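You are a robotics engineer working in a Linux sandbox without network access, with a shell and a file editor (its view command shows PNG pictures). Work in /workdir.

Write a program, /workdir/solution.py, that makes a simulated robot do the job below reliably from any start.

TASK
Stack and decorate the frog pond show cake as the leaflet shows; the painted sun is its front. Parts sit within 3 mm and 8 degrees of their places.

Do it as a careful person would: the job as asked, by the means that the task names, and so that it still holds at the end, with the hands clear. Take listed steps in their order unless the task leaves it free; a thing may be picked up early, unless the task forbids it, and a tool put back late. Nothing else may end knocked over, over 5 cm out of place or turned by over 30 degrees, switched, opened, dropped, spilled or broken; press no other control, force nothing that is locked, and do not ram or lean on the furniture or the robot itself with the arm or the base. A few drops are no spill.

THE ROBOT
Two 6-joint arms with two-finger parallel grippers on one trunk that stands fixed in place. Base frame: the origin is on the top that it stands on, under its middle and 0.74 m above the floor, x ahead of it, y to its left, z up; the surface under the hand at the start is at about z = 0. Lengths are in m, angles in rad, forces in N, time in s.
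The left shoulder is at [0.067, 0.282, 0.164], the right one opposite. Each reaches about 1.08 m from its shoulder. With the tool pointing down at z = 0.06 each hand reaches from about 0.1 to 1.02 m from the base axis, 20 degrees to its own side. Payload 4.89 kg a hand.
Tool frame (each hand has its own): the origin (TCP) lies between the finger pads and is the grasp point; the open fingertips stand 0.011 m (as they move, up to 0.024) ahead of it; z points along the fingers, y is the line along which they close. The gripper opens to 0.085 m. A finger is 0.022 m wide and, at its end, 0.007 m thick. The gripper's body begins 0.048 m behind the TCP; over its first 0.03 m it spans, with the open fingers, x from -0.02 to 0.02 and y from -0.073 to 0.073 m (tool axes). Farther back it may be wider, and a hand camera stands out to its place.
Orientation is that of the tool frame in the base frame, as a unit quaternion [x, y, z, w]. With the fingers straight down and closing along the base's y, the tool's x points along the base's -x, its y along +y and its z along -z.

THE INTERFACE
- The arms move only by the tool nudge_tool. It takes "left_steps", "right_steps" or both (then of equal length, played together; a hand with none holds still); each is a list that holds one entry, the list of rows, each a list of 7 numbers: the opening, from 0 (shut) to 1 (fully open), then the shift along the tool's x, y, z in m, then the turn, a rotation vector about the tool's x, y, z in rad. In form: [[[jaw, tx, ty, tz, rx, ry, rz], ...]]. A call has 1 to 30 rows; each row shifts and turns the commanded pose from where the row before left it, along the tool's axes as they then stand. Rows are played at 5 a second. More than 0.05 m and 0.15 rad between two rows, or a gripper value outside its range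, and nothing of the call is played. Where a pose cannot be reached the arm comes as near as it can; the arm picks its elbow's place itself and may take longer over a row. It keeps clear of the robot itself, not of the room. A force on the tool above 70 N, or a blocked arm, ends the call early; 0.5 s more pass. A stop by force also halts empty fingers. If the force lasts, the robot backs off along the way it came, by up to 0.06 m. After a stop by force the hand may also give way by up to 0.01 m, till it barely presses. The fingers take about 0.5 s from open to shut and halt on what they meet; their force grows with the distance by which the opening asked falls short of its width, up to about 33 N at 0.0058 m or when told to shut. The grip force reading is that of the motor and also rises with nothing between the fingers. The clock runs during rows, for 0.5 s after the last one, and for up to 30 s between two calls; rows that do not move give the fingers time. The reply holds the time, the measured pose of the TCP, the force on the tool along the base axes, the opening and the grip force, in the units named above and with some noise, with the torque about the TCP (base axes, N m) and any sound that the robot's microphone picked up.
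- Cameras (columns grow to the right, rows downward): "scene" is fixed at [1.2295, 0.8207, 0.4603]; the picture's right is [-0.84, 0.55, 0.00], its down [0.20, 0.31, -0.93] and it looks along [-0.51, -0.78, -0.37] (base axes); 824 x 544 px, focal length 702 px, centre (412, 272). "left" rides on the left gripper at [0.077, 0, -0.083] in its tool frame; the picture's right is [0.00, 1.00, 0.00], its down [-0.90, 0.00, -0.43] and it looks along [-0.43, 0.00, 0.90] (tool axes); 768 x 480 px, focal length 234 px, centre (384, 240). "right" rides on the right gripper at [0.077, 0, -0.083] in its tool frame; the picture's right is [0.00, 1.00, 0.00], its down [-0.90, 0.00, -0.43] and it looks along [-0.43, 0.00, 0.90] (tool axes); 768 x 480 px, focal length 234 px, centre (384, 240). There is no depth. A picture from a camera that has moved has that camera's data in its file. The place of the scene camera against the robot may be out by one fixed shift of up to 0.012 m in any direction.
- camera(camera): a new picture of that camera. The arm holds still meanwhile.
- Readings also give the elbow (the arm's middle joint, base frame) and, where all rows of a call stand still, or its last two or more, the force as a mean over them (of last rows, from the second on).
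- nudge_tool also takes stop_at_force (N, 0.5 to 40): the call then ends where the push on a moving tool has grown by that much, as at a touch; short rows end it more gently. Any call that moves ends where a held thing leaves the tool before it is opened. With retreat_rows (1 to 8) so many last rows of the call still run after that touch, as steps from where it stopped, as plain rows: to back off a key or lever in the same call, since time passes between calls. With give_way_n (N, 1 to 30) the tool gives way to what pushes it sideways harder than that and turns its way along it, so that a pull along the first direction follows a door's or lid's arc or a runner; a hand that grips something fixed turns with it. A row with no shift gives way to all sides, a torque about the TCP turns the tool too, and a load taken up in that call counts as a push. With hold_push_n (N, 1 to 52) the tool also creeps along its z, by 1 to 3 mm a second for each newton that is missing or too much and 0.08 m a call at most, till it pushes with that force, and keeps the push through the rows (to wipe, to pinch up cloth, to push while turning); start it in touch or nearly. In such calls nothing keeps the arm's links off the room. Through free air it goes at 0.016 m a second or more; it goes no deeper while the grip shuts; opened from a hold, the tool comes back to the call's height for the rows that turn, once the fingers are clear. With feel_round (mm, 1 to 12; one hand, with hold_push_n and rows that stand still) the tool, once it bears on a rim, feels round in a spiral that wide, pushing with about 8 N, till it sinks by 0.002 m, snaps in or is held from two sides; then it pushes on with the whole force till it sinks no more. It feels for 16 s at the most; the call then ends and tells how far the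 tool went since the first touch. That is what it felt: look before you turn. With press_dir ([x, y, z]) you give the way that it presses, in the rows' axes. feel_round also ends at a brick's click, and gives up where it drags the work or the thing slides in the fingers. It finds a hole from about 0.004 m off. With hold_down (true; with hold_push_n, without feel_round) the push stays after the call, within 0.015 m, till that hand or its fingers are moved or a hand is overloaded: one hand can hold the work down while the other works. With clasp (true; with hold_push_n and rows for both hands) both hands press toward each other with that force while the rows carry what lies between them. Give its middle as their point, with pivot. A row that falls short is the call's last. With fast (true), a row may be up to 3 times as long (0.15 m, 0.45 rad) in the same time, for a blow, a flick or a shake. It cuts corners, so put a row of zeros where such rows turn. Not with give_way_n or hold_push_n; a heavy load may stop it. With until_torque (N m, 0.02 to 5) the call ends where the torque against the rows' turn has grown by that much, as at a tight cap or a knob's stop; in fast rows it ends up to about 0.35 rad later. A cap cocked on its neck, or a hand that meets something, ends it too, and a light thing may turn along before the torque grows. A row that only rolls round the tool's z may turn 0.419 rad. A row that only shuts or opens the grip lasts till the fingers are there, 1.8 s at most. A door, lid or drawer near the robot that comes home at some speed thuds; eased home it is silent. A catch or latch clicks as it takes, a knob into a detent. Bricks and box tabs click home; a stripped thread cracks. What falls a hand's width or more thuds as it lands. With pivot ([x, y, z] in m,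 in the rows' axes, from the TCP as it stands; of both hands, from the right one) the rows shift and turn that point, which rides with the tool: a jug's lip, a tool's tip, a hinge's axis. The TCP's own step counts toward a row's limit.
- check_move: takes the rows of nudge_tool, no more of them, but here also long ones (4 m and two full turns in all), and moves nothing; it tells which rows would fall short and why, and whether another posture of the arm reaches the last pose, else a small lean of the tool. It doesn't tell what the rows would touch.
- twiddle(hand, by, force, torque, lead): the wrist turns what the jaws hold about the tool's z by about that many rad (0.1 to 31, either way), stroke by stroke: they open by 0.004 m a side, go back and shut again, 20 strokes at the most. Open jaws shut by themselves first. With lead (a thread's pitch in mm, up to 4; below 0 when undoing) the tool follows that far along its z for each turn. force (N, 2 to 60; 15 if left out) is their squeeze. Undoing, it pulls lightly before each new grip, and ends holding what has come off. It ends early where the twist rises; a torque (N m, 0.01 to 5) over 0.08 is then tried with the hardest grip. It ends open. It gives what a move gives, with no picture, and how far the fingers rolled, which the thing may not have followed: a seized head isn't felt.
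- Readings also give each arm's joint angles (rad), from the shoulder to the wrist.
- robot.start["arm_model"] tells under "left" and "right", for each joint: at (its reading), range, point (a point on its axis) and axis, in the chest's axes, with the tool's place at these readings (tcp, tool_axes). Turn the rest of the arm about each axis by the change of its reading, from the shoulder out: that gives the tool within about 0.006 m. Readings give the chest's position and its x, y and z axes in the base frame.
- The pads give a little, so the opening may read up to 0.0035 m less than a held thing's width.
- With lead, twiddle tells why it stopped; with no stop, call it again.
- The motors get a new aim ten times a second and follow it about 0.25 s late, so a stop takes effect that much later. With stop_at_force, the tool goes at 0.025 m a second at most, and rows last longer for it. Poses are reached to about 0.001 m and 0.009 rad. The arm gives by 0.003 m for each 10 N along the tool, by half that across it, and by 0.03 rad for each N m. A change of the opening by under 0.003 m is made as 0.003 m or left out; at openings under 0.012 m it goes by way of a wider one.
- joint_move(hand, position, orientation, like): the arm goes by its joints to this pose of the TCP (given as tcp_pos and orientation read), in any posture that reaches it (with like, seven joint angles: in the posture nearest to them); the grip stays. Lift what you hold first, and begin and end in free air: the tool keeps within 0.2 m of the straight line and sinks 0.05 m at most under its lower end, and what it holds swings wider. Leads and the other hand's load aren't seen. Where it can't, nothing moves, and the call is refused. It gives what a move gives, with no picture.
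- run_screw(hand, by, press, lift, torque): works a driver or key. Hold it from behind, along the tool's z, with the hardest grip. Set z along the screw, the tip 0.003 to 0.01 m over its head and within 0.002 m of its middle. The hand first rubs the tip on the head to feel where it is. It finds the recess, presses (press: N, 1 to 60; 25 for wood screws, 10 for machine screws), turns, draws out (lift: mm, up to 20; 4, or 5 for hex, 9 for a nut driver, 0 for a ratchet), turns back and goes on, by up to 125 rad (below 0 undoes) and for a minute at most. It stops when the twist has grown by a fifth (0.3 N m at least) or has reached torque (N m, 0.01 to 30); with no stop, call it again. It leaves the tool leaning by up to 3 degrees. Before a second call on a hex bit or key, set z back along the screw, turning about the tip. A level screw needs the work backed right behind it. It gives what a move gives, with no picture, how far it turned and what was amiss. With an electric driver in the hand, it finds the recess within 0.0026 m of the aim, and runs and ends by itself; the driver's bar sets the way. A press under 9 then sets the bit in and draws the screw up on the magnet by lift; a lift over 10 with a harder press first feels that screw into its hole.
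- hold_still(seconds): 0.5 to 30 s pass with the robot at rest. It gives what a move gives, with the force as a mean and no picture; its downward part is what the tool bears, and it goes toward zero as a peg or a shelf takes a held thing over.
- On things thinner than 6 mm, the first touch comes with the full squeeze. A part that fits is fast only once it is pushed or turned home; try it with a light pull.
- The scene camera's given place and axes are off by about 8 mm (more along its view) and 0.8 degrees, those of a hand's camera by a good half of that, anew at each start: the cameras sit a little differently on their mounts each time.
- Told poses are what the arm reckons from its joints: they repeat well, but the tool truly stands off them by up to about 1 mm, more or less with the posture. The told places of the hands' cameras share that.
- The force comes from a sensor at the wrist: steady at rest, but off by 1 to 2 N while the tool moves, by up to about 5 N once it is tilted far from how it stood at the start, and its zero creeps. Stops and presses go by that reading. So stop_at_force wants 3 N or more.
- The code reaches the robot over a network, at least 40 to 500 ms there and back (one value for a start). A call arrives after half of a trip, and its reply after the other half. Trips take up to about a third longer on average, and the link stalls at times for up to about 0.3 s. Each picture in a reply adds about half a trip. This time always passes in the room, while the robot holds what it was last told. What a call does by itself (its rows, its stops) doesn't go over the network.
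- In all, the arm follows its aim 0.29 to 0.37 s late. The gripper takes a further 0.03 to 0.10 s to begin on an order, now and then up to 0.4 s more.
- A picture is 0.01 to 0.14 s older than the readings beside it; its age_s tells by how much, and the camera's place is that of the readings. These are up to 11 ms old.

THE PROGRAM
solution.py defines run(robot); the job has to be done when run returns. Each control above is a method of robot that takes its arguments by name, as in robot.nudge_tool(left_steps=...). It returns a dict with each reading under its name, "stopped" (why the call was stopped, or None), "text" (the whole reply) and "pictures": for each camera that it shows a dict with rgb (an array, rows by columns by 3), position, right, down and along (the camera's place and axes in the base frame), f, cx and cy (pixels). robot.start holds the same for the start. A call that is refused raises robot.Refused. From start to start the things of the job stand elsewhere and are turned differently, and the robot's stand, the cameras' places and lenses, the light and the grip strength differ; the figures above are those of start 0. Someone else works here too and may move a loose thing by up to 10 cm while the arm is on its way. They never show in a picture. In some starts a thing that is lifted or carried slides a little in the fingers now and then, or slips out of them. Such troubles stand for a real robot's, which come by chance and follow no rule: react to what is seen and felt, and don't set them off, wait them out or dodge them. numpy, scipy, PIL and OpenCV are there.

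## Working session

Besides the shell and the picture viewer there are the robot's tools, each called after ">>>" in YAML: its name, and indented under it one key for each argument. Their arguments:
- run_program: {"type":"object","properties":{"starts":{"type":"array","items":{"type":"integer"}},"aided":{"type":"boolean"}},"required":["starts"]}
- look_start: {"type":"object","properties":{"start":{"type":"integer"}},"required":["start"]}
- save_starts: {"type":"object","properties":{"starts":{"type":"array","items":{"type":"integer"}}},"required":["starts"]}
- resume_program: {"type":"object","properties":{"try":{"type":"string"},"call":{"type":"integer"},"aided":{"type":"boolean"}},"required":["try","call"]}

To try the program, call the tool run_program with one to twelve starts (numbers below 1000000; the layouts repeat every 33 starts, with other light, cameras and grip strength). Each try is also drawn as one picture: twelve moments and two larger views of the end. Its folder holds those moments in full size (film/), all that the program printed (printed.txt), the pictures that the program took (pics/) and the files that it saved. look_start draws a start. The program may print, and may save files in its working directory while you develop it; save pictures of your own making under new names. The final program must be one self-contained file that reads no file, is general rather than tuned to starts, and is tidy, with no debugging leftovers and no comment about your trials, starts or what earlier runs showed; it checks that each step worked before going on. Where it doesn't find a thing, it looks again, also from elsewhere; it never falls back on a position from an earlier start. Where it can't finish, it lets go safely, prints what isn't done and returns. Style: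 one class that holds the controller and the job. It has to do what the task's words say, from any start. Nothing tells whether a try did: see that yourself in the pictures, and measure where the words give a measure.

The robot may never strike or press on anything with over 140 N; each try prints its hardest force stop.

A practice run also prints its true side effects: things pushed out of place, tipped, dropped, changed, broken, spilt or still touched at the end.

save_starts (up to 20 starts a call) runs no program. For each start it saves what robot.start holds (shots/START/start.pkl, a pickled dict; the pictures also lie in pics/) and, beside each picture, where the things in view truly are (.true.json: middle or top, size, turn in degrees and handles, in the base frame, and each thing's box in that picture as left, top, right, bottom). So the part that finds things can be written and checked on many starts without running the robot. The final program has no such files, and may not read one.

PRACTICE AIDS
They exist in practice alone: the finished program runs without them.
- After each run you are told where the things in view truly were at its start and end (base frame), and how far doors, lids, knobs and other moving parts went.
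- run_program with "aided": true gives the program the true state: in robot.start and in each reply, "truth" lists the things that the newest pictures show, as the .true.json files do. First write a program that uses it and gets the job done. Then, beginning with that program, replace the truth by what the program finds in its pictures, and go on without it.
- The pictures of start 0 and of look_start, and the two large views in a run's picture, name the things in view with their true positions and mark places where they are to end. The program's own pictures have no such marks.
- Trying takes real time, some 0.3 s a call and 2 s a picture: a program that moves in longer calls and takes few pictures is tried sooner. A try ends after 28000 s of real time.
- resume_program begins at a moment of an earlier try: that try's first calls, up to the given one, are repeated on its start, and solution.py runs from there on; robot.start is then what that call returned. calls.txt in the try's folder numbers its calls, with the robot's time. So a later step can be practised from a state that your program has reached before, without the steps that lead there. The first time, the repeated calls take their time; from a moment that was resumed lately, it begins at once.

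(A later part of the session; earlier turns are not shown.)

View /workdir/v/b.png

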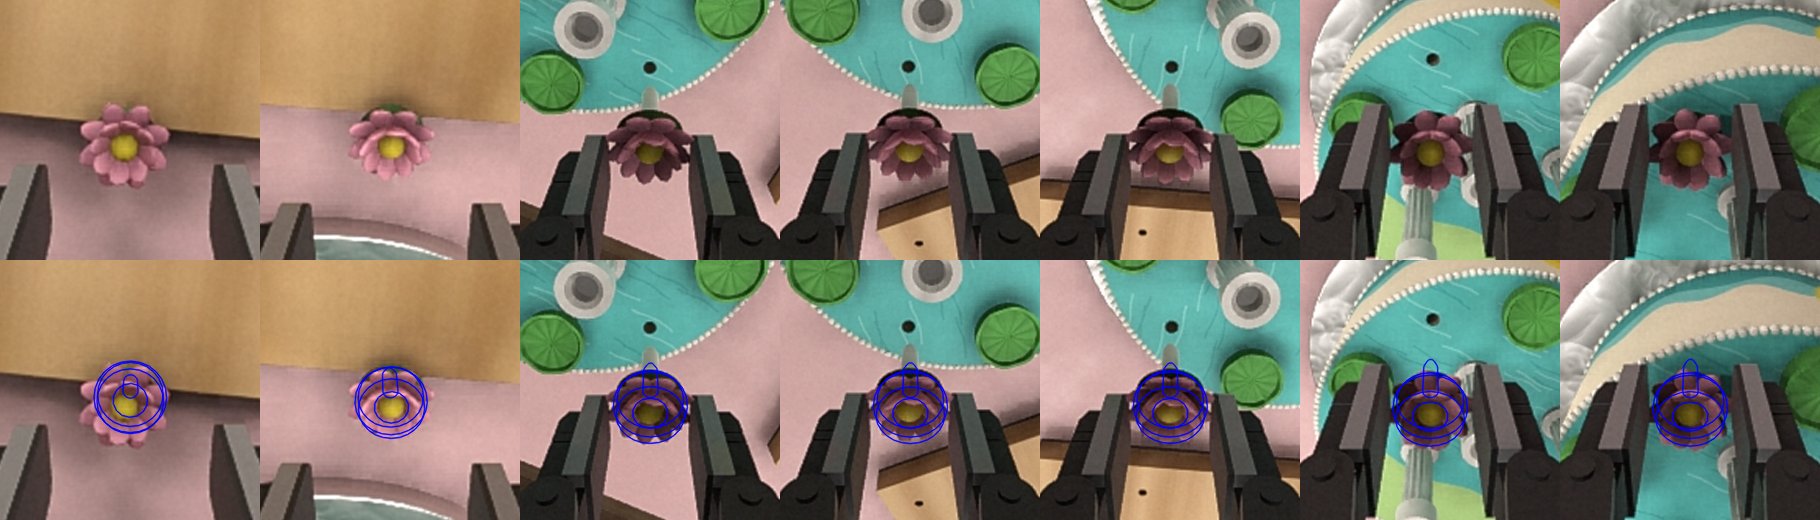

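View /workdir/v/a.png

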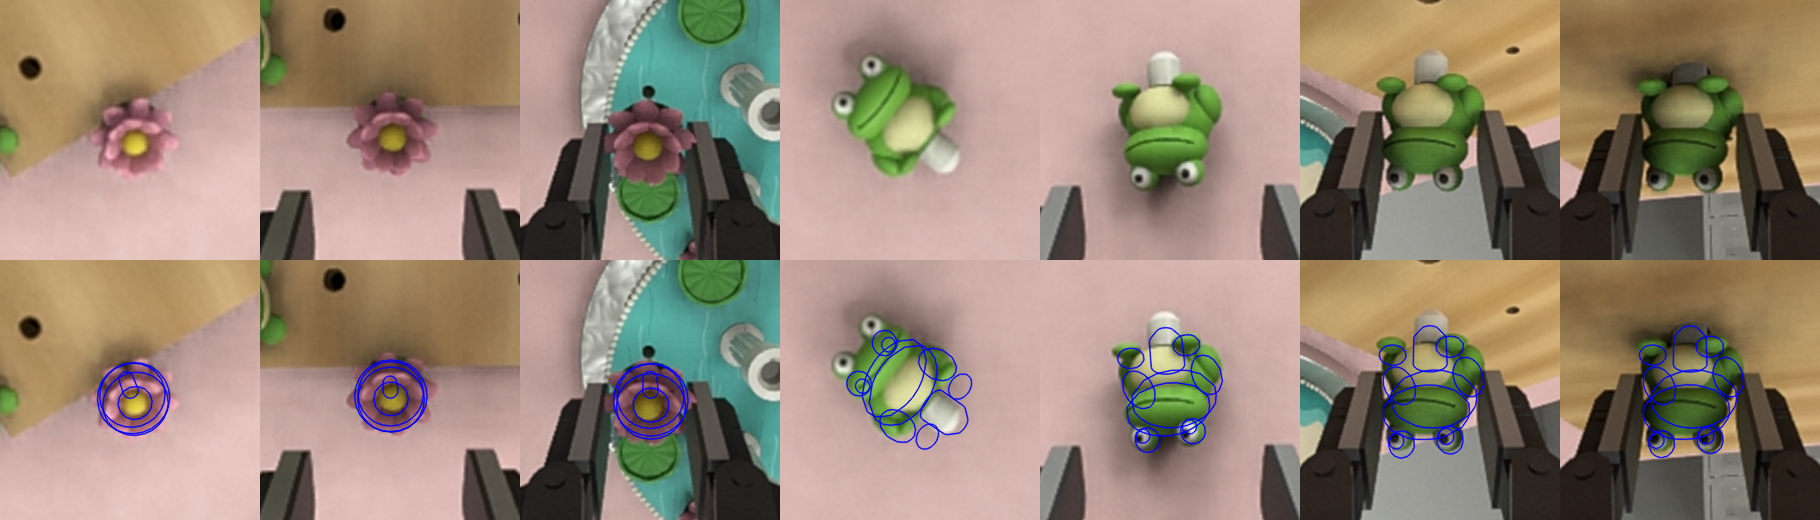

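```bash
cd /workdir/dev; wc -l src/*; cat src/80_job.py
```

```text
    23 src/00_head.py
   157 src/10_geom.py
   158 src/20_robot.py
   262 src/30_models.py
   282 src/40_vision.py
   202 src/50_parts.py
   285 src/60_motion.py
   213 src/70_survey.py
   138 src/75_watch.py
   570 src/80_job.py
  2290 total
    # ------------------------------------------------------------ planning a grip

    def pick_cost(self, hand, handle, tool, solids):
        """The cost of closing the hand on a handle in a pose, and the opening to come with."""
        for price, gap in enumerate(PICK_GAPS if tool[2, 2] < -0.28 else ()):
            cost = self.crowding(hand, [tool, backed(tool, 0.02), backed(tool, HOVER)],
                                 self.hand_balls(handle.width + gap), solids)
            if cost < np.inf:
                lifting = [tool, shifted(tool, Z * LIFT)]
                cost += 0.3 * self.crowding(hand, lifting, self.hand_balls(handle.width), solids)
                across = max(0, HANDS[hand] * (self.cake.frame[1, 3] - tool[1, 3]) - 0.08)
                cost += 0.05 * np.linalg.norm(turn_of(self.tool(hand)[:3, :3].T @ tool[:3, :3]))
                return cost + 3 * price + 15 * across + 4 * abs(tool[2, 1]), handle.width + gap
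        return np.inf, OPEN

    def place_cost(self, hand, site, seat, in_hand, solids, spare=0.0):
        """The cost of putting a held part into a seat, and how far short of home it is let go."""
        home, balls = seat @ inverse(in_hand), self.hand_balls(site.handle.width + RELEASE_GAP)
        above = shifted(home, Z * (site.depth + HOVER + 6 * spare))
        if home[2, 2] < -0.28 and joints_for(hand, above) is not None:
            pegged = bool(site.depth and site.kind.bore)
            least = standoff(site.kind, in_hand) if pegged else 0
            for short in (least, site.depth / 2) if pegged and least < site.depth / 2 else (least,):
                tool = shifted(home, Z * short)
                cost = self.crowding(hand, [tool, backed(tool, 0.02), backed(tool, HOVER), above],
                                     balls, solids, spare - 0.5 * MM)
                if cost < np.inf and short <= 0.75 * site.depth:
                    return site.price + cost + 100 * short, short
        return np.inf, 0

    def plan(self, hand, part, sites, limit=np.inf):
        """The cheapest grip that takes a part to one of some sites at less than a limit, or None."""
        part_kind, handle, solids, seats = part.kind, sites[0].handle, packed(self.bodies(part)), seats_of(sites)
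        fingers, hull = self.hand_balls(handle.width + PICK_GAPS[1]), packed(hull_of(part_kind, np.eye(4)))
        best, least_place, place_costs = None, 0.0, []
        for effort, *grip in FINE_GRIPS if self.fine else handle.grips:
            if effort + least_place >= limit:
                break
            straight, places = grip_on(handle, *grip), {}
            if (sites[0].depth and standoff(part_kind, straight) > part_kind.peg / 2
                    or clearances(balls_at(inverse(straight), fingers), hull, 0.01).min() < MM):
                continue
            for spin in grip_spins(part, self.fine):
                tool = part.frame @ inverse(spun(straight, spin))
                in_hand = straight if part_kind.round and part_kind.bore else spun(straight, spin)
                cost, opening = self.pick_cost(hand, handle, tool, solids)
                for site, seat in seats if effort + cost + least_place < limit else ():
                    key = ((seat @ inverse(in_hand)).round(3) + 0.0).tobytes()
                    if key not in places:
                        places[key] = self.place_cost(hand, site, seat, in_hand, solids, 1.2 * MM)[0]
                    if effort + cost + places[key] < limit:
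                        limit = effort + cost + places[key]
                        best = Record(cost=limit, tool=tool, opening=opening, in_hand=in_hand, hand=hand, part=part,
                                      sites=sites, widths=handle.width + np.array((-4, 1.6)) * MM,
                                      again=lambda: self.plan(hand, part, sites))
                if places and in_hand is straight and min(places.values()) == np.inf:
                    break
            place_costs += places.values()
            least_place = max(min(place_costs) - 0.8, 0) if best else 0
        return best

    def board_sites(self, part_kind):
        """The free holes in the boards that fit a kind of part."""
        sites = [site_for(part_kind, board, hole, board.holes)
                 for board in self.boards for hole in board.holes if hole[3] == part_kind.bore]
        bodies = [body for part in self.loose() for body in hull_of(part.kind, part.frame)]
        return [site for site in sites
                if all(distance_to(body, carry(site.base.frame @ site.seat, Z * (site.depth + 0.008))) > 0.025
                       for body in bodies)]

    def roomy_spots(self, part):
        """Some points over the table with much room round them, near a part."""
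        points = self.cake.frame[:3, 3] * (1, 0, 0) + [
            (x, y, 0.02) for x in np.arange(-0.21, 0.19, 0.03) for y in np.arange(-0.48, 0.61, 0.03)]
        points = points[points[:, 0] > 0.48]
        edge = (self.table.half - np.abs(carry(inverse(self.table.frame), points)[:, :2])).min(1)
        room = np.min([edge - 0.05] + [distance_to(body, points) for body in self.bodies(part)
                                       if body.frame[2, 3] > -0.04], axis=0)
        for _ in range(5):
            best = np.argmax(np.minimum(room, 0.09) - 0.03 * np.linalg.norm(points - part.frame[:3, 3], axis=1))
            if room[best] > part.kind.radius + 0.01:
                yield points[best]
            room[np.linalg.norm(points - points[best], axis=1) < 0.1] = -1

    def retake_cost(self, part_kind, seat, solids):
        """The cost of taking a part from a seat with the hand leaning toward its head."""
        lean = max(angle_between(Z, seat[:3, 2]) - np.pi / 4, 0)
        grips = [spun(grip_on(part_kind.handle, way * lean, 0, 1), spin) for way in (-1, 1) for spin in (0, np.pi)]
        return min(self.pick_cost(hand, part_kind.handle, shifted(seat, Z * 0.02) @ inverse(grip), solids)[0]
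                   for hand in HANDS for grip in grips)

    def table_sites(self, part, tilt, handle):
        """Places on the table, easy to take a part from, where it may be laid at a tilt or else as it lies."""
        part_kind, solids = part.kind, packed(self.bodies(part))
        rotation = part.frame[:3, :3] if tilt is None else turn(Y * np.radians(tilt))
        spins = (0,) if tilt is None else (0, np.pi) if part_kind.round else SPINS
        seats = [pose(spot, turn(Z * yaw) @ rotation) @ pose(-part_kind.middle)
                 for spot in self.roomy_spots(part) for yaw in SPINS[::2]]
        seats = [shifted(seat, Z * (LAY_HEIGHT - carry(seat, part_kind.balls[:, :3])[:, 2].min())) for seat in seats]
        costs = [self.retake_cost(part_kind, seat, solids) for seat in seats]
        return [Record(kind=part_kind, base=Record(frame=np.eye(4)), seat=seats[index], marks=(), depth=0,
                       handle=handle, price=costs[index], spins=spins)
                for index in np.argsort(costs) if costs[index] < 4]

    def targets(self, part, sites):
        """Where a part may be taken, each with a price: to its sites, or to a rest where it can be gripped anew."""
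        part_kind, stands = part.kind, upright(part.frame)
        yield 0, lambda: sites
        yield 22 if stands else 2.5, lambda: self.board_sites(part_kind)
        if not part_kind.bore:
            yield 30, lambda: self.table_sites(part, 0, part_kind.handle)
        elif part.frame[2, 2] > -0.9:
            yield 30 if stands else 10, lambda: self.table_sites(part, part_kind.lying[0], part_kind.handle)
            if not stands:
                yield 18, lambda: self.table_sites(part, part_kind.lying[0], PEG_HANDLE)
        else:
            yield 3, lambda: self.table_sites(part, 75, PEG_HANDLE)
            yield 5, lambda: self.table_sites(part, 85, PEG_HANDLE)
            yield 14, lambda: self.table_sites(part, 180, PEG_HANDLE)

    def choose(self, sites):
        """The plan for the next part; those that have fallen over come first, while there is room on the cake."""
        parts = sorted((part for part in self.loose() if part.kind is sites[0].kind), key=lambda part: part.frame[1, 3])
        for standing in (False, True):
            best = None
            options = [(*target, part) for part in parts if upright(part.frame) == standing
                       for target in self.targets(part, sites)]
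            for price, find_sites, part in sorted(options, key=lambda option: option[0]):
                if best and best.cost < max(price + 1, GOOD_PLAN):
                    break
                targets = find_sites()
                for hand in self.hands_for(part.frame[:3, 3]):
                    if targets and not (best and best.cost < price + GOOD_PLAN):
                        plan = self.plan(hand, part, targets, best.cost - price if best else np.inf)
                        if plan:
                            best, plan.cost = plan, plan.cost + price
            if best:
                return best
        return None

    # ------------------------------------------------------------ when there is no grip

    def unblock(self, sites):
        """A plan where there was none: by a closer look, finer grips, more room for the arm, or a plain grab."""
        part_kind = sites[0].kind
        for part in self.loose():
            if part.kind is part_kind:
                point = middle_of(part)
                views = [view for yaws in ((0.9, 0.4, 0), (-0.9, -0.4, 1.6))
                         for view in self.look_at(self.hands_for(point)[0], point, yaws=yaws, distance=0.17)]
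                if views and not self.refit(part, views):
                    self.forget(part)
                    raise Setback(f"the {part_kind.name} is not where it was")
        plan = self.last_resort(sites)
        if plan is None and self.move_leaflet(sites):
            plan = self.last_resort(sites)
        if plan is None:
            self.mishaps = {hand: [] for hand in HANDS}
            raise Setback(f"no {part_kind.name} can be found and gripped")
        return plan

    def last_resort(self, sites):
        """A plan by plain grips, by finely graded ones or else by a grab; or None."""
        for self.fine in (False, True):
            plan = self.choose(sites)
            if plan:
                return plan
        plans = [self.plan_grab(hand, part) for part in self.loose() if part.kind is sites[0].kind for hand in HANDS]
        return min(filter(None, plans), key=lambda plan: plan.cost, default=None)

    def plan_grab(self, hand, part):
        """The cheapest grab that just moves a part into the open, or None."""
        solids, handle = packed(self.bodies(part)), Record(width=0.06)
        spots = [site for site in self.table_sites(part, None, handle)
                 if np.linalg.norm((site.seat - part.frame)[:2, 3]) > 0.06]
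        grabs = [(*self.pick_cost(hand, Record(width=width), tool, solids), tool, width)
                 for tool, width in grabs_at(part, self.ground_of(part))]
        for cost, opening, tool, handle.width in sorted(grabs, key=lambda grab: grab[0] + 100 * grab[3]):
            in_hand = inverse(tool) @ part.frame
            if cost < np.inf and any(self.place_cost(hand, *option, in_hand, solids, 1.2 * MM)[0] < np.inf
                                     for option in seats_of(spots)):
                return Record(cost=cost, tool=tool, opening=opening, in_hand=in_hand, hand=hand, part=part,
                              sites=spots, widths=(0.002, OPEN), again=lambda: self.plan_grab(hand, part))
        return None

    def move_leaflet(self, sites):
        """Push the leaflet aside, well within what counts as its place, if an arm then reaches a part."""
        leaflet, foot = self.leaflet, self.leaflet.frame
        things = self.bodies()[len(self.barriers()) + 1:]
        for hand, (forward, inward) in product(HANDS, ((0.028, 0.028), (0.058, 0.025), (0.02, 0.02))):
            way = foot[:3, :3] @ (forward, -HANDS[hand] * inward, 0)
            goal = pushed(foot, HANDS[hand], way)
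            edge = carry(goal, np.linspace(-Y, Y, 60) * LEAFLET_SIZE[0] / 2 + Z * 0.005)
            if (np.linalg.norm((goal - leaflet.home)[:2, 3]) < 0.04
                    and min(distance_to(body, edge).min() for body in things) > 0.012):
                start = self.beside_leaflet(hand, way)
                leaflet.frame = goal
                helps = start is not None and self.last_resort(sites)
                leaflet.frame = foot
                if helps:
                    self.push_leaflet(hand, start, way)
                    return True
        return False

    def beside_leaflet(self, hand, way):
        """A pose with the shut fingers just short of the leaflet's side edge, low down, fit for a push; or None."""
        foot, side, balls = self.leaflet.frame, HANDS[hand], self.hand_balls(0)
        edge = sheet_of(foot) @ pose((0, side * LEAFLET_SIZE[0] / 2, 0.055))
        before, sheet = packed(self.bodies()), packed(self.barriers()[2:3])
        self.leaflet.frame = pushed(foot, side, way + 0.008 * unit(way))
        after, self.leaflet.frame = packed(self.bodies()), foot
        options = []
        for back, lean, spin in product((0, 0.2, 0.4, 0.6, 0.8), (0.3, 0.5, 0.7, 0.9), SPINS):
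            rotation = foot[:3, :3] @ turn(Y * back) @ turn(-X * side * lean) @ pointing_down(spin)
            touching = backed(pose(edge[:3, 3], rotation), tip_reach(0) - 0.015)
            slant = np.arccos(abs(unit(np.cross(edge[:3, 2], rotation[:, 2])) @ unit(way)))
            for short in np.arange(0.014, 0.034, 0.002) if slant < 0.55 else ():
                start = shifted(touching, -short * unit(way))
                if clearances(balls_at(start, balls), sheet, 0.02).min() > 0.006:
                    approach = [start, backed(start, 0.03), backed(start, 0.06)]
                    cost = max(self.crowding(hand, approach, balls, before, 0.004),
                               self.crowding(hand, [shifted(start, way)], balls, after, 0.004))
                    options.append((cost + 3 * slant + 100 * short, start))
                    break
        return next((start for cost, start in sorted(options, key=lambda option: option[0])[:5]
                     if cost < np.inf and self.way_to(hand, backed(start, 0.06))), None)

    def push_leaflet(self, hand, start, way):
        """Push the leaflet from a pose beside it, and see where it has gone."""
        leaflet, run_up = self.leaflet, 0.008 * unit(way)
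        self.set_opening(hand, 0.002)
        self.travel(hand, backed(start, 0.06))
        self.move(hand, line(self.tool(hand), start, 0.012), stop_at_force=8)
        self.play(hand, line(start, shifted(start, run_up + way), 0.005), stop_at_force=15)
< truncated lines 247-288 >
...        raise Setback(f"what the hand closed on is not as wide as a {name}")
        self.shift(hand, Z * LIFT, still=0)
        if not self.holds(hand):
            raise Setback(f"the {name} was missed")
        return plan

    def holds(self, hand):
        return self.gap(hand) > 0.0015

    def check_grip(self, hand, view, floor=-1.0):
        """Fit the held part's place in the hand to a view; returns how far its tip has moved aside."""
        part, tool = self.held[hand], self.tool(hand)
        part_kind, before = part.kind, tool @ part.in_hand
        windows = self.windows(part, [view], before)
        if likeness(windows, part_kind, before, floor)[1] < 0.2:
            return 0.0
        across, pivot = tool[:3, 1], carry(before, Z * part_kind.handle.height)
        ahead, yaw = unit(np.cross(across, Z)), [(Z, 0.2)] * (not part_kind.round)
        sliding = freedom([(across, 0.0008), (Z, 0.005)], [(ahead, 0.01)])
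        turning = freedom([(ahead, 0.004), (across, 0.002), (Z, 0.006)], [(across, 0.2), (ahead, 0.03)] + yaw)

        def fitted(start, ways, handicap):
            frame = fit_part(windows, part_kind, start, ways, floor, pivot=pivot)
            return likeness(windows, part_kind, frame, floor)[0] - handicap, frame

        fits = [fitted(shifted(tool @ part.as_picked, -Z * slide), sliding, 3 * slide) for slide in (0, 0.008)]
        if np.abs(part.in_hand - part.as_picked).max() > 0.03:
            fits.append(fitted(before, sliding, 0.04))
        fits.append(fitted(max(fits, key=lambda fit: fit[0])[1], turning, 0.15))
        if max(fit[0] for fit in fits) < part_kind.sure:
            fits += [fitted(pose(pivot, turn(across * angle)) @ pose(-pivot) @ before, turning, 0.18)
                     for angle in (-0.9, -0.6, -0.3, 0.3, 0.6, 0.9)]
        part.score, frame = max(fits, key=lambda fit: fit[0])
        if part.score < 0.8 * part_kind.likeness:
            raise Setback(f"the {part_kind.name} does not show in the hand")
        part.in_hand = inverse(tool) @ frame
        return np.linalg.norm((frame - before)[:2, 3])

    # ------------------------------------------------------------ placing

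    def best_seat(self, hand, sites):
        """The site and the frame on its base that suit the present grip best."""
        part, solids, here = self.held[hand], packed(self.bodies()), self.tool(hand)

        def cost(option):
            tool = option[1] @ inverse(part.in_hand)
            return (self.place_cost(hand, *option, part.in_hand, solids)[0] + 2 * np.linalg.norm((tool - here)[:2, 3])
                    + 0.2 * np.linalg.norm(turn_of(here[:3, :3].T @ tool[:3, :3])))

        for _ in range(6):
            site, seat = min(seats_of(sites), key=cost)
            if cost((site, seat)) == np.inf:
                break
            if self.way_to(hand, hover_pose(site, seat, part.in_hand)):
                return site, inverse(site.base.frame) @ seat
        raise Setback(f"the {part.kind.name} can not be placed with this grip")

    def aim(self, site, view):
        """Correct the frame of a site's base by the holes that a view shows; False if it shows none."""
        frame, found = fit_holes([view], site.base.frame, site.marks, leeway=(0.004, 0.004, 0.0002, 0.003))
        if found and site.base is self.cake:
            self.move_cake(frame)
        elif found:
            site.base.frame = frame
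        return bool(found) or not site.marks

    def aim_from_aside(self, hand, site):
        """Aim with the camera over the site, where the held part does not hide it."""
        for yaws in ((0, 0.5, -0.5), (1.4, -1.4)):
            mouth = carry(site.base.frame, site.seat[:3, 3] + Z * site.depth)
            views = self.look_at(hand, mouth, yaws=yaws, distance=0.25)
            self.check_supports(hand, views)
            if any(self.aim(site, view) for view in views):
                return
        raise Setback(f"the place for the {site.kind.name} does not show")

    def put(self, hand, sites):
        """Take the held part to one of some sites, seat it and let go."""
        part, aimed = self.held[hand], False
        if part.kind is MIDDLE_TIER and sites[0].marks:
            self.aim_from_aside(hand, sites[0])
            aimed = True
        for _ in range(6):
            site, seat = self.best_seat(hand, sites)
            self.travel(hand, hover_pose(site, site.base.frame @ seat, part.in_hand))
            view = self.look(hand)
            if not self.holds(hand):
                raise Setback(f"the {part.kind.name} has slipped out")
            if self.cake_strayed(view):
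                self.find_cake_again(hand, view)
                continue
            slid = self.check_grip(hand, view) if site.depth else 0
            if not (aimed or self.aim(site, view)):
                self.aim_from_aside(hand, site)
                aimed = True
            elif slid < 0.003:
                break
        else:
            raise Setback(f"the {part.kind.name} can not be lined up")
        seat = site.base.frame @ seat
        if not site.depth:
            return self.set_down(hand, shifted(seat, -Z * LAY_HEIGHT) @ inverse(part.in_hand))
        cost, short = self.place_cost(hand, site, seat, part.in_hand, packed(self.bodies()), -0.5 * MM)
        if cost == np.inf:
            raise Setback(f"the {part.kind.name} can not be placed with this grip")
        self.insert(hand, seat @ inverse(part.in_hand), site.depth, short)
        part.frame = seat
        self.release(hand)
        self.confirm(hand, part, site)

    def lower(self, hand, height, free):
        """Lower the tool gently to a height, giving way to a hole's mouth; True if it bears on something."""
        for _ in range(4):
            here = self.tool(hand)
            way = line(here, shifted(here, Z * (height - here[2, 3])), 0.002)
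            stopped = self.play(hand, way, still=3, stop_at_force=6)
            if not self.holds(hand):
                raise Setback("the part has slipped out")
            push = self.force(hand) - free
            aside = np.linalg.norm(push[:2])
            if stopped or push[2] < 1.8 or aside < max(0.45 * push[2], 1) or self.tool(hand)[2, 3] < height + 0.0005:
                break
            self.shift(hand, push * (1, 1, 0) * 0.6 * MM / aside)
        return bool(stopped) or push[2] >= 1.8

    def insert(self, hand, home, depth, short):
        """Lower the held part home, or to `short` of it, feeling round for the hole if it does not go in."""
        floor, mouth = home[2, 3], home[2, 3] + depth
        for peck, shift in enumerate(PECKS @ turn(Z * np.arctan2(home[0, 1], home[1, 1]))):
            self.settle(hand, shifted(home, shift + Z * (depth + 0.004)), stop_at_force=7)
            if peck == 0:
                self.move(hand, [], still=3)
                free = self.force(hand)
            if not self.lower(hand, mouth - 0.003, free):
                bears = self.lower(hand, floor + short if short > MM else floor - 0.0015, free)
                if not bears and short <= MM and not self.lower(hand, floor - 0.009, free):
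                    raise Setback("nothing bears the part")
                if self.tool(hand)[2, 3] < floor + max(0.6 * depth, short + MM):
                    return self.check_entry(hand, home, depth) if peck else None
            if peck == 0 and self.tool(hand)[2, 3] > mouth + 0.0025:
                raise Setback("the part bears too early")
            self.shift(hand, Z * (mouth + 0.006 - self.tool(hand)[2, 3]), still=0)
        raise Setback("the hole was not found")

    def check_entry(self, hand, home, depth):
        """Make sure that the held part went in rather than gave way in the fingers."""
        part = self.held[hand]
        if self.check_grip(hand, self.look(hand), (home @ part.in_hand)[2, 3] + depth * bool(part.kind.bore)) > 0.004:
            raise Setback("the part has turned in the hand")

    def set_down(self, hand, goal):
        """Lower the held part till the hand is at a goal or bears on something, and let go."""
        self.settle(hand, shifted(goal, Z * 0.012), MM)
        self.play(hand, line(self.tool(hand), goal, 0.002), stop_at_force=4)
        self.held[hand].frame = self.tool(hand) @ self.held[hand].in_hand
        self.release(hand)

    def release(self, hand, opening=0.0):
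        self.set_opening(hand, max(self.gap(hand) + RELEASE_GAP, opening))
        self.held[hand] = None
        self.shift(hand, -HOVER * self.tool(hand)[:3, 2], 0.015)

    def confirm(self, hand, part, site):
        """Look at a part that has been let go; it is forgotten if it does not show in its site."""
        part_kind, seat = part.kind, part.frame
        floor = seat[2, 3] + site.depth * bool(part_kind.bore)
        ways = freedom([(X, 0.0004), (Y, 0.0004), (Z, 0.004)], [(Z, 0.2)] * (not part_kind.round))
        views = [self.watch(hand)]
        for yaws in ((0.9, -0.9, 0), (-1.4, 1.4), None):
            windows = self.windows(part, views)
            if windows:
                part.frame = fit_part(windows, part_kind, seat, ways, floor)
                part.score, judged = likeness(windows, part_kind, part.frame, floor)
                if part_kind.round and likeness(windows, part_kind, seat, floor)[0] > part.score - 0.08:
                    part.frame = seat
                if self.known(part) and judged > 0.3 and part.score > part_kind.likeness and (
                        yaws is None or site.base is not self.cake or sits_in(part, site)):
                    return
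            if yaws:
                views += self.look_at(hand, carry(seat, part_kind.middle), yaws=yaws)
        self.forget(part)

    # ------------------------------------------------------------ setbacks

    def recover(self):
        """Draw the hands out of whatever they were at, and note a part that has been lost."""
        for hand in HANDS:
            part, tool = self.held[hand], self.tool(hand)
            if part is None and tool[2, 3] > 0.3:
                continue
            away = shifted(tool, Z * LIFT) if part else backed(tool, HOVER)
            cramped = clearances(balls_at(tool, self.present_balls(hand)), packed(self.bodies()), 0.02).min() < 0.015
            self.play(hand, line(tool, away, 0.012) if cramped else [], still=4)
            if part and not self.holds(hand):
                self.held[hand], part.frame = None, tool @ part.in_hand
                self.forget(part)

    def deliver(self, hand, sites):
        """Put the held part into a site; failing that, into a board or back where it was."""
        part = self.held[hand]
        for targets in (sites, sites, sites, self.board_sites(part.kind)):
            if self.held[hand] and targets:
                try:
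                    self.put(hand, targets)
                except TROUBLES as trouble:
                    print(f"setback: {trouble}")
                    self.shun(hand, self.tool(hand))
                    self.recover()
        self.put_back(hand)

    def put_back(self, hand):
        part = self.held[hand]
        if part:
            self.travel(hand, shifted(self.picked_at, Z * LIFT))
            self.set_down(hand, self.picked_at)
            self.forget(part)

    # ------------------------------------------------------------ the job

    def vacant(self, sites):
        """Those sites that still lack their part; parts that sit in theirs are noted as placed."""
        for site in sites:
            for part in self.loose():
                if part.kind is site.kind and sits_in(part, site):
                    part.placed = site.filled = True
        return [site for site in sites if not site.filled]

    def carry_out(self, plan):
        """Take a part where a plan says; a grip that does not get it onto the cake is shunned."""
        try:
            plan = self.pick(plan)
            self.deliver(plan.hand, plan.sites)
        finally:
            if not any(site.base is self.cake and sits_in(plan.part, site) for site in plan.sites):
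                self.shun(plan.hand, plan.tool)

    def fill(self, sites):
        """Put a part of the right kind into each of some sites."""
        for _ in range(8 + 3 * len(sites)):
            try:
                for hand in HANDS:
                    self.put_back(hand)
                if len(self.missing()) > self.unseen or not any(part.kind is sites[0].kind for part in self.loose()):
                    self.search_again()
                if self.vacant(sites):
                    self.fine = False
                    self.carry_out(self.choose(self.vacant(sites)) or self.unblock(self.vacant(sites)))
            except TROUBLES as trouble:
                print(f"setback: {trouble}")
                self.recover()
            if not self.vacant(sites):
                return
        raise Setback(f"the {sites[0].kind.name} can not be placed")

    def steps(self):
        """The leaflet's steps, each as its sites and the holes by which the cake is known meanwhile."""
        def sites(part_kind, mouths, marks, spins=SPINS):
            return [site_for(part_kind, self.cake, mouth, marks, spins) for mouth in mouths]

        far_first = sorted(CANDLE_HOLES, key=lambda hole: -carry(self.cake.frame, hole[:3]) @ level(0.4))
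        return [(sites(PILLAR, PILLAR_HOLES, CAKE_HOLES), CAKE_HOLES),
                (sites(PAD, PAD_HOLES, CAKE_HOLES), CAKE_HOLES + PILLAR_TOPS),
                (sites(LILY, LILY_HOLES, CAKE_HOLES), CAKE_HOLES + PILLAR_TOPS),
                (sites(BULRUSH, BULRUSH_HOLES, CAKE_HOLES), CAKE_HOLES + PILLAR_TOPS),
                (sites(MIDDLE_TIER, [(0, 0, PILLAR_TOPS[0][2])], PILLAR_TOPS, SPINS[::6]), PILLAR_TOPS),
                (sites(SMALL_TIER, [DOWEL_TOP], CANDLE_HOLES), CANDLE_HOLES),
                (sites(FROG, [FROG_HOLE], CANDLE_HOLES + [FROG_HOLE], [0]), CANDLE_HOLES + [FROG_HOLE]),
                *((sites(CANDLE, [hole], CANDLE_HOLES), CANDLE_HOLES) for hole in far_first)]

    def finish(self):
        """Empty both hands and take them out of the way."""
        for hand in HANDS:
            for action in (self.put_back, lambda hand: self.follow(hand, self.parking(hand))):
                try:
                    action(hand)
                except TROUBLES as trouble:
                    print(f"setback: {trouble}")

    def build(self):
        """Do the whole job, and say what is left undone."""
        try:
            self.survey()
            for sites, self.marks in self.steps():
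                self.fill(sites)
        except TROUBLES as trouble:
            print(f"giving up: {trouble}")
        self.finish()
        for part_kind, count in STOCK:
            placed = sum(part.placed and part.kind is part_kind for part in self.parts)
            if placed < count:
                print(f"not done: {count - placed} x {part_kind.name}")


def run(robot):
    CakeBuilder(robot).build()
```

```bash
cd /workdir/dev; cat src/00_head.py src/30_models.py
```

```text
"""Stacks and decorates the frog pond show cake.

Each hand camera is first calibrated on the holes in the cake. Parts are found by fitting
drawn models to colour mattes, and every move is checked against a model of the table.
A part's frame has its origin at the tip of its peg and its z axis pointing up the part.
"""
from functools import lru_cache
from itertools import product
from types import SimpleNamespace as Record

import cv2
import numpy as np
from scipy import ndimage
from scipy.optimize import least_squares
from scipy.spatial.transform import Rotation

MM = 0.001
X, Y, Z = np.eye(3)
HANDS = {"left": 1, "right": -1}
OTHER = {"left": "right", "right": "left"}
OPEN = 0.085


# ---------------------------------------------------------------- the things of the job

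# A colour is a box in (log red/green, log blue/green, brightness), each taken against the
# table's pink, with the softness of its edges.
COLOURS = {
    "green": ((-9, -0.28), (-9, -0.22), (0.0, 9), 0.20),
    "magenta": ((0.15, 0.5), (-0.01, 0.25), (0.08, 9), 0.10),
    "crimson": ((0.33, 9), (0.16, 9), (-1, 9), 0.12),
    "white": ((-0.42, -0.055), (-0.13, 0.14), (0.0, 9), 0.06),
    "brown": ((0.11, 9), (-9, -0.09), (0.0, 0.62), 0.08),
    "teal": ((-9, -0.5), (-0.13, 0.12), (0.3, 9), 0.05),
    "yellow": ((-0.26, -0.02), (-9, -0.28), (0.4, 9), 0.05),
    "rose": ((0.075, 9), (-0.01, 9), (0.0, 9), 0.05),
    "pond": ((-9, -0.24), (-9, 9), (0.3, 9), 0.05),
    "wood": ((-0.06, 0.16), (-9, -0.17), (0.4, 9), 0.03),
    "table": ((-0.07, 0.09), (-0.07, 0.07), (0.3, 9), 0.02),
}
ALL_COLOURS = tuple(COLOURS)


def holes_round(radius, degrees, bore, height=0.0):
    """Holes on a circle, each as (x, y, z, radius)."""
    return [(*(radius * level(np.radians(angle)) + Z * height), bore) for angle in degrees]


NARROW_BORE, WIDE_BORE, SOCKET_BORE = 0.0032, 0.0062, 0.0066

# The cake's frame lies in its top, with y toward the bank and the sun at -y.
CAKE_TOP, CAKE_RADIUS, DRUM_RADIUS = 0.082, 0.096, 0.121
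BANK = holes_round(0.068, range(38, 143, 26), 0.03)
PILLAR_HOLES = holes_round(0.0396, (45, 135, 225, 315), WIDE_BORE)
PAD_HOLES = holes_round(0.077, (0, 216, 288), NARROW_BORE)
LILY_HOLES = holes_round(0.077, (180, 252, 324), NARROW_BORE)
BULRUSH_HOLES = holes_round(0.077, (90, 58, 122), NARROW_BORE)
CAKE_HOLES = PILLAR_HOLES + PAD_HOLES + LILY_HOLES + BULRUSH_HOLES
PILLAR_TOPS = holes_round(0.0396, (45, 135, 225, 315), SOCKET_BORE, 0.050)
TIER_HOLES = holes_round(0.040, (0, 90, 180, 270), NARROW_BORE, 0.062)
CANDLE_HOLES = holes_round(0.040, (0, 90, 180, 270), NARROW_BORE, 0.104)
FROG_HOLE = (0, 0, 0.150, WIDE_BORE)
DOWEL_TOP = (0, 0, 0.135)
TABLE_LENGTH, LEAFLET_SIZE, LEAFLET_LEAN = 1.2, (0.424, 0.306), np.radians(30)
BOARDS = [
    Record(half=(0.119, 0.089), height=0.024,
           holes=[(x, y, 0, NARROW_BORE) for x in (-0.093, 0.031, 0.093) for y in (-0.062, 0, 0.062)]
           + [(-0.031, 0, 0, WIDE_BORE)]),
    Record(half=(0.104, 0.049), height=0.028,
           holes=[(x, y, 0, WIDE_BORE if x < 0 else NARROW_BORE)
                  for x in (-0.081, -0.027, 0.027, 0.081) for y in (-0.027, 0.027)])]


def turned(colour, *profile, share=1.0):
    """A convex turned shape from (radius, height) pairs in mm."""
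    return np.vstack([ring(radius, height) for radius, height in profile]) * MM, colour, share


def egg(colour, middle, radii, share=1.0):
    """An ellipsoid, in mm."""
    ball = np.vstack([ring(np.cos(a), np.sin(a), 14) for a in np.linspace(-1.4, 1.4, 8)])
    return (ball * radii + middle) * MM, colour, share


def peg(radius, length):
    return turned("white", (radius * 0.6, 0), (radius, 3.5), (radius, length))


SPINS = np.radians(np.arange(0, 360, 15))
LEANS = np.arange(-180, 180, 15)


def grips_of(leans=LEANS, slides=(0, -6, 6), shares=(1, 0.6, 0.3)):
    """Grips as (effort, lean of the part in the hand, slide along the pads, share of the full depth)."""
    return sorted((1.2 * (min(lean ** 2, 1.2 * abs(lean)) + 1 - share) + 0.03 * abs(slide), lean, slide * MM, share)
                  for lean, slide, share in product(np.radians(leans), slides, shares))


FINE_GRIPS = grips_of(range(-180, 180, 5), (0, -4, 4, -8, 8))


def handle_of(width, height, depth, *grips):
    """A place to grip a part: its width, its height on the part and how far the fingertips go past it, in mm."""
    return Record(width=width * MM, height=height * MM, depth=depth * MM, grips=grips_of(*grips))


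PEG_HANDLE = handle_of(6, 5.5, 6, np.union1d(LEANS, (-140, -130, -125, 125, 130, 140)), (0, -4, 4, -7, 7))


def kind(name, colours, shapes, hull, sure=0.6, **more):
    """A kind of part: its look, its hull as cylinders (radius, from, to) in mm, and a likeness that leaves no doubt."""
    hull = np.array(hull) * MM
    points = np.vstack([shape[0] for shape in shapes])
    ends = np.cumsum([0] + [len(shape[0]) for shape in shapes])
    middle = Z * hull[:, 2].max() / 2
    skin = np.vstack([ring(radius, height, 8 + int(radius / MM)) for radius, low, high in hull
                      for height in np.linspace(low, high, 2 + int((high - low) / 0.008))])
    return Record(name=name, colours=colours, shapes=shapes, hull=hull, points=points, middle=middle,
                  balls=bunched(np.column_stack([skin, np.zeros(len(skin))])),
                  spans=[slice(*span) for span in zip(ends, ends[1:])],
                  middles=np.array([shape[0].mean(0) for shape in shapes]),
                  radius=np.linalg.norm(points - middle, axis=1).max(), height=hull[:, 2].max(),
                  sure=sure, likeness=0.75 * sure,
                  **{"round": True, "signs": colours[:1], "doubt": 0.06, "bore": NARROW_BORE, **more})


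PILLAR = kind(
    "pillar", ("white",),
    [turned("white", (3, 0), (4.7, 3.5), (4.7, 18)), turned("white", (10.3, 18), (10.3, 21.7)),
     turned("white", (6.2, 21.7), (6.2, 58.4)), turned("white", (9.5, 58.4), (9.5, 68.2))],
    [(6, 0, 18), (10.5, 18, 22), (7.5, 22, 56), (10, 56, 68)], seen_at=36 * MM, lying=(90,),
    sure=0.72, handle=handle_of(20.4, 62, 10), peg=18 * MM, bore=WIDE_BORE)
PAD = kind(
    "lily pad", ("green", "white"),
    [peg(3, 18), turned("green", (10, 18), (14.6, 20.3), (15.2, 28.2))],
    [(3, 0, 18), (15.5, 18, 28)], seen_at=23 * MM, lying=(57, 90, 180),
    sure=0.75, handle=handle_of(30.6, 24, 3.4), peg=18 * MM)
LILY = kind(
    "water lily", ("magenta", "green", "white"),
    [peg(2.6, 18), turned("green", (5.3, 18), (10.9, 23.2), (10.9, 24)),
     turned("magenta", (8.6, 23.4), (11.8, 25.9), (11.8, 27.7)),
     turned("magenta", (7, 27.7), (10.5, 32.5)), egg(None, (0, 0, 31.1), (5.6, 5.6, 1))],
    [(3, 0, 18), (14, 18, 35)], seen_at=27 * MM, lying=(65, 90, 180),
    sure=0.55, signs=("magenta", "green"), handle=handle_of(28, 26, 5), peg=18 * MM)
BULRUSH = kind(
    "bulrush", ("brown", "green"),
    [turned(None, (1.8, 0), (3, 3.5), (3, 16)), turned("green", (4.7, 16), (4.7, 17.9), (1.5, 24)),
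     turned("green", (1.5, 24), (1.5, 52.8)), turned("brown", (3, 52.8), (5.5, 56.4), (5.5, 79.3), (3, 82.9)),
     turned("green", (1.2, 82.9), (0.7, 90.1))],
    [(3, 0, 16), (6, 16, 22), (3, 22, 52), (6, 52, 82), (1.5, 82, 91)], seen_at=67 * MM, lying=(90,),
    sure=0.42, handle=handle_of(12.5, 68, 12), peg=16 * MM)
CANDLE = kind(
    "candle", ("crimson",),
    [peg(3, 13), turned("white", (6.5, 13), (7, 17.4)), turned("crimson", (4.2, 18.5), (4.2, 52.3), share=0.62),
     turned("crimson", (4.2, 52.3), (4.2, 58.6))],
    [(3, 0, 13), (7, 13, 18), (5, 18, 59), (1, 59, 62)], seen_at=37 * MM, lying=(92,),
    sure=0.45, peg=13 * MM,
    handle=handle_of(10.1, 51, 12, np.union1d(LEANS, range(-35, 36, 5)), (0, -4, 4, -8, 8), (1, 0.6, 0.3, 0)))
FROG = kind(
    "frog", ("green",),
    [peg(6, 14), egg("green", (0, 4.1, 25.6), (15.2, 13.9, 8.9)), egg("green", (0, -5.5, 33.8), (14, 11.2, 7.8))]
    + [shape for side in (-1, 1) for shape in (
        egg("green", (side * 7.5, -6.2, 43.2), 3.9), egg("white", (side * 7.5, -10.8, 43.5), 2.2),
        egg("green", (side * 12.7, 4.2, 18.9), (5.1, 10.6, 5.8)),
        egg("green", (side * 9.8, -11.6, 15), (4.5, 4.5, 3)))],
    [(6, 0, 12), (19, 12, 34), (15, 34, 48)], seen_at=28 * MM, lying=(75,),
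    sure=0.68, handle=handle_of(35.3, 26, 8), peg=12 * MM, bore=WIDE_BORE, round=False)
MIDDLE_TIER = kind(
    "middle tier", ("yellow",),
    [turned("white", (56, 8), (56, 11.7)), turned("yellow", (50.4, 11.7), (50.4, 59.5), share=0.5),
     turned("white", (49.8, 59.5), (49.8, 61.4)), turned("yellow", (48.2, 61.4), (48.2, 62)),
     turned("white", (5.5, 62), (5.5, 93.5))],
    [(46, 0, 8), (56, 8, 15), (52, 15, 63), (6, 63, 93)], seen_at=58 * MM, lying=(),
    handle=handle_of(12, 80, 11), peg=8 * MM, bore=None, doubt=1)
SMALL_TIER = kind(
    "small tier", ("rose",),
    [turned("white", (26.5, 0), (26.5, 5)), turned("rose", (24.9, 5), (24.9, 43.8)),
     turned("white", (27.2, 43.8), (27.2, 45.3)), turned("rose", (23.8, 45.3), (23.8, 46))],
    [(27, 0, 46)], seen_at=34 * MM, lying=(90,),
    handle=handle_of(54.3, 30, 10), peg=31 * MM, bore=None, doubt=0.1)
STOCK = [(MIDDLE_TIER, 1), (SMALL_TIER, 1), (BULRUSH, 3), (CANDLE, 4), (PILLAR, 4),
         (LILY, 3), (PAD, 3), (FROG, 1)]


def kinds_showing(colour):
    return [part_kind for part_kind, _ in STOCK if colour in part_kind.signs]


def hull_of(part_kind, frame):
    colours = {shape[1] for shape in part_kind.shapes if shape[1]}
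    if colours & {"magenta", "rose", "crimson"}:
        colours |= {"magenta", "rose"}
    colours.add("teal")
    return [solid(frame @ pose(Z * (low + high) / 2), (radius, (high - low) / 2), tuple(colours))
            for radius, low, high in part_kind.hull]


def middle_of(part):
    return carry(part.frame, part.kind.middle)


def upright(frame):
    return frame[2, 2] > 0.9


def spun(frame, angle):
    return frame @ pose(rotation=turn(Z * angle))


HOVER, LIFT, LAY_HEIGHT, RELEASE_GAP = 0.04, 0.04, 0.004, 0.007
PICK_GAPS = 0.012, 0.006


def grip_on(handle, lean, slide, share):
    """A part's frame in the tool's, for one of the grips."""
    point = (slide, 0, tip_reach(handle.width) - share * handle.depth)
    return pose(point, turn(Y * lean) @ pointing_down(0)) @ pose(-Z * handle.height)


def grip_spins(part, fine):
    """The turns about its axis at which a part may be taken: a lying one only with fingers about level."""
    x, y, z = part.frame[2, :3]
    if abs(z) > 0.9:
        return np.append(SPINS, SPINS + SPINS[1] / 2) if fine else SPINS
    slants = (0, 10, -10, 20, -20, 30, -30) if fine else (0, 20, -20)
    return np.radians([slant + half for slant in slants for half in (0, 180)]) - np.arctan2(y, x)


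def grabs_at(part, floor):
    """Tool poses that span a part from any level direction, however it lies, each with the part's width there."""
    head, skin = carry(part.frame, Z * part.kind.seen_at), carry(part.frame, part.kind.balls[:, :3])
    for yaw in SPINS:
        across = level(yaw + np.pi / 2)
        extent = (skin - head) @ across
        for lean in np.radians(range(-45, 46, 15)) if np.ptp(extent) < 0.06 else ():
            rotation = pointing_down(yaw) @ turn(Y * lean)
            depth = min(0.008, (head[2] - floor - 0.0035 - 0.011 * abs(np.sin(lean))) / np.cos(lean))
            for slide in (0, -0.005, 0.005) if depth > 0 else ():
                middle = head + across * (extent.max() + extent.min()) / 2 + slide * rotation[:, 0]
                yield backed(pose(middle, rotation), tip_reach(np.ptp(extent)) - depth), np.ptp(extent)


def standoff(part_kind, in_hand):
    """How far short of home a pegged part is let go, so that the fingertips stay off the surface."""
    tips = carry(inverse(in_hand), [(x, 0, tip_reach(part_kind.handle.width)) for x in (-0.011, 0.011)])
    return max(0, part_kind.peg + 2.5 * MM - tips[:, 2].min()) if part_kind.bore else 0


def site_for(part_kind, base, mouth, marks, spins=SPINS):
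    """A place for a part on a base. Its foot enters at the point `mouth`; the holes `marks` show the way."""
    return Record(kind=part_kind, base=base, seat=pose(np.array(mouth[:3]) - Z * part_kind.peg), marks=marks,
                  spins=spins, depth=part_kind.peg, handle=part_kind.handle, price=0, filled=False)


def seats_of(sites):
    """All frames that a part may take in some sites, each with its site."""
    return [(site, spun(site.base.frame @ site.seat, spin)) for site in sites for spin in site.spins]


def hover_pose(site, seat, in_hand):
    return shifted(seat, Z * (site.depth + HOVER)) @ inverse(in_hand)


def sits_in(part, site):
    """Whether a part is in its place in a site."""
    off = inverse(site.base.frame @ site.seat) @ part.frame
    return (np.linalg.norm(carry(off, Z * part.kind.seen_at) - Z * part.kind.seen_at) < 3 * MM
            and angle_between(Z, off[:3, 2]) < 0.1 and (part.kind.round or abs(heading(off)) < 0.09))


def sheet_of(foot):
    """The frame in the leaflet's face at the middle of its foot, with z up the sheet."""
    return foot @ pose(rotation=turn(-Y * LEAFLET_LEAN))


def pushed(foot, side, way):
    """The leaflet's frame once its end on one side has been pushed forward and inward, which also turns it."""
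    corner = pose(Y * side * LEAFLET_SIZE[0] / 2)
    return shifted(spun(foot @ corner, -2 * side * np.linalg.norm(way)) @ inverse(corner), way)


# Where to feel for a hole; farthest along x, the way in which the fingers do not centre a part.
PECKS = np.vstack([np.zeros(3), ring(0.0017, 0, 6), ring(0.0033, 0, 12), np.outer((5, -5, 6.7, -6.7), X * MM)])
```

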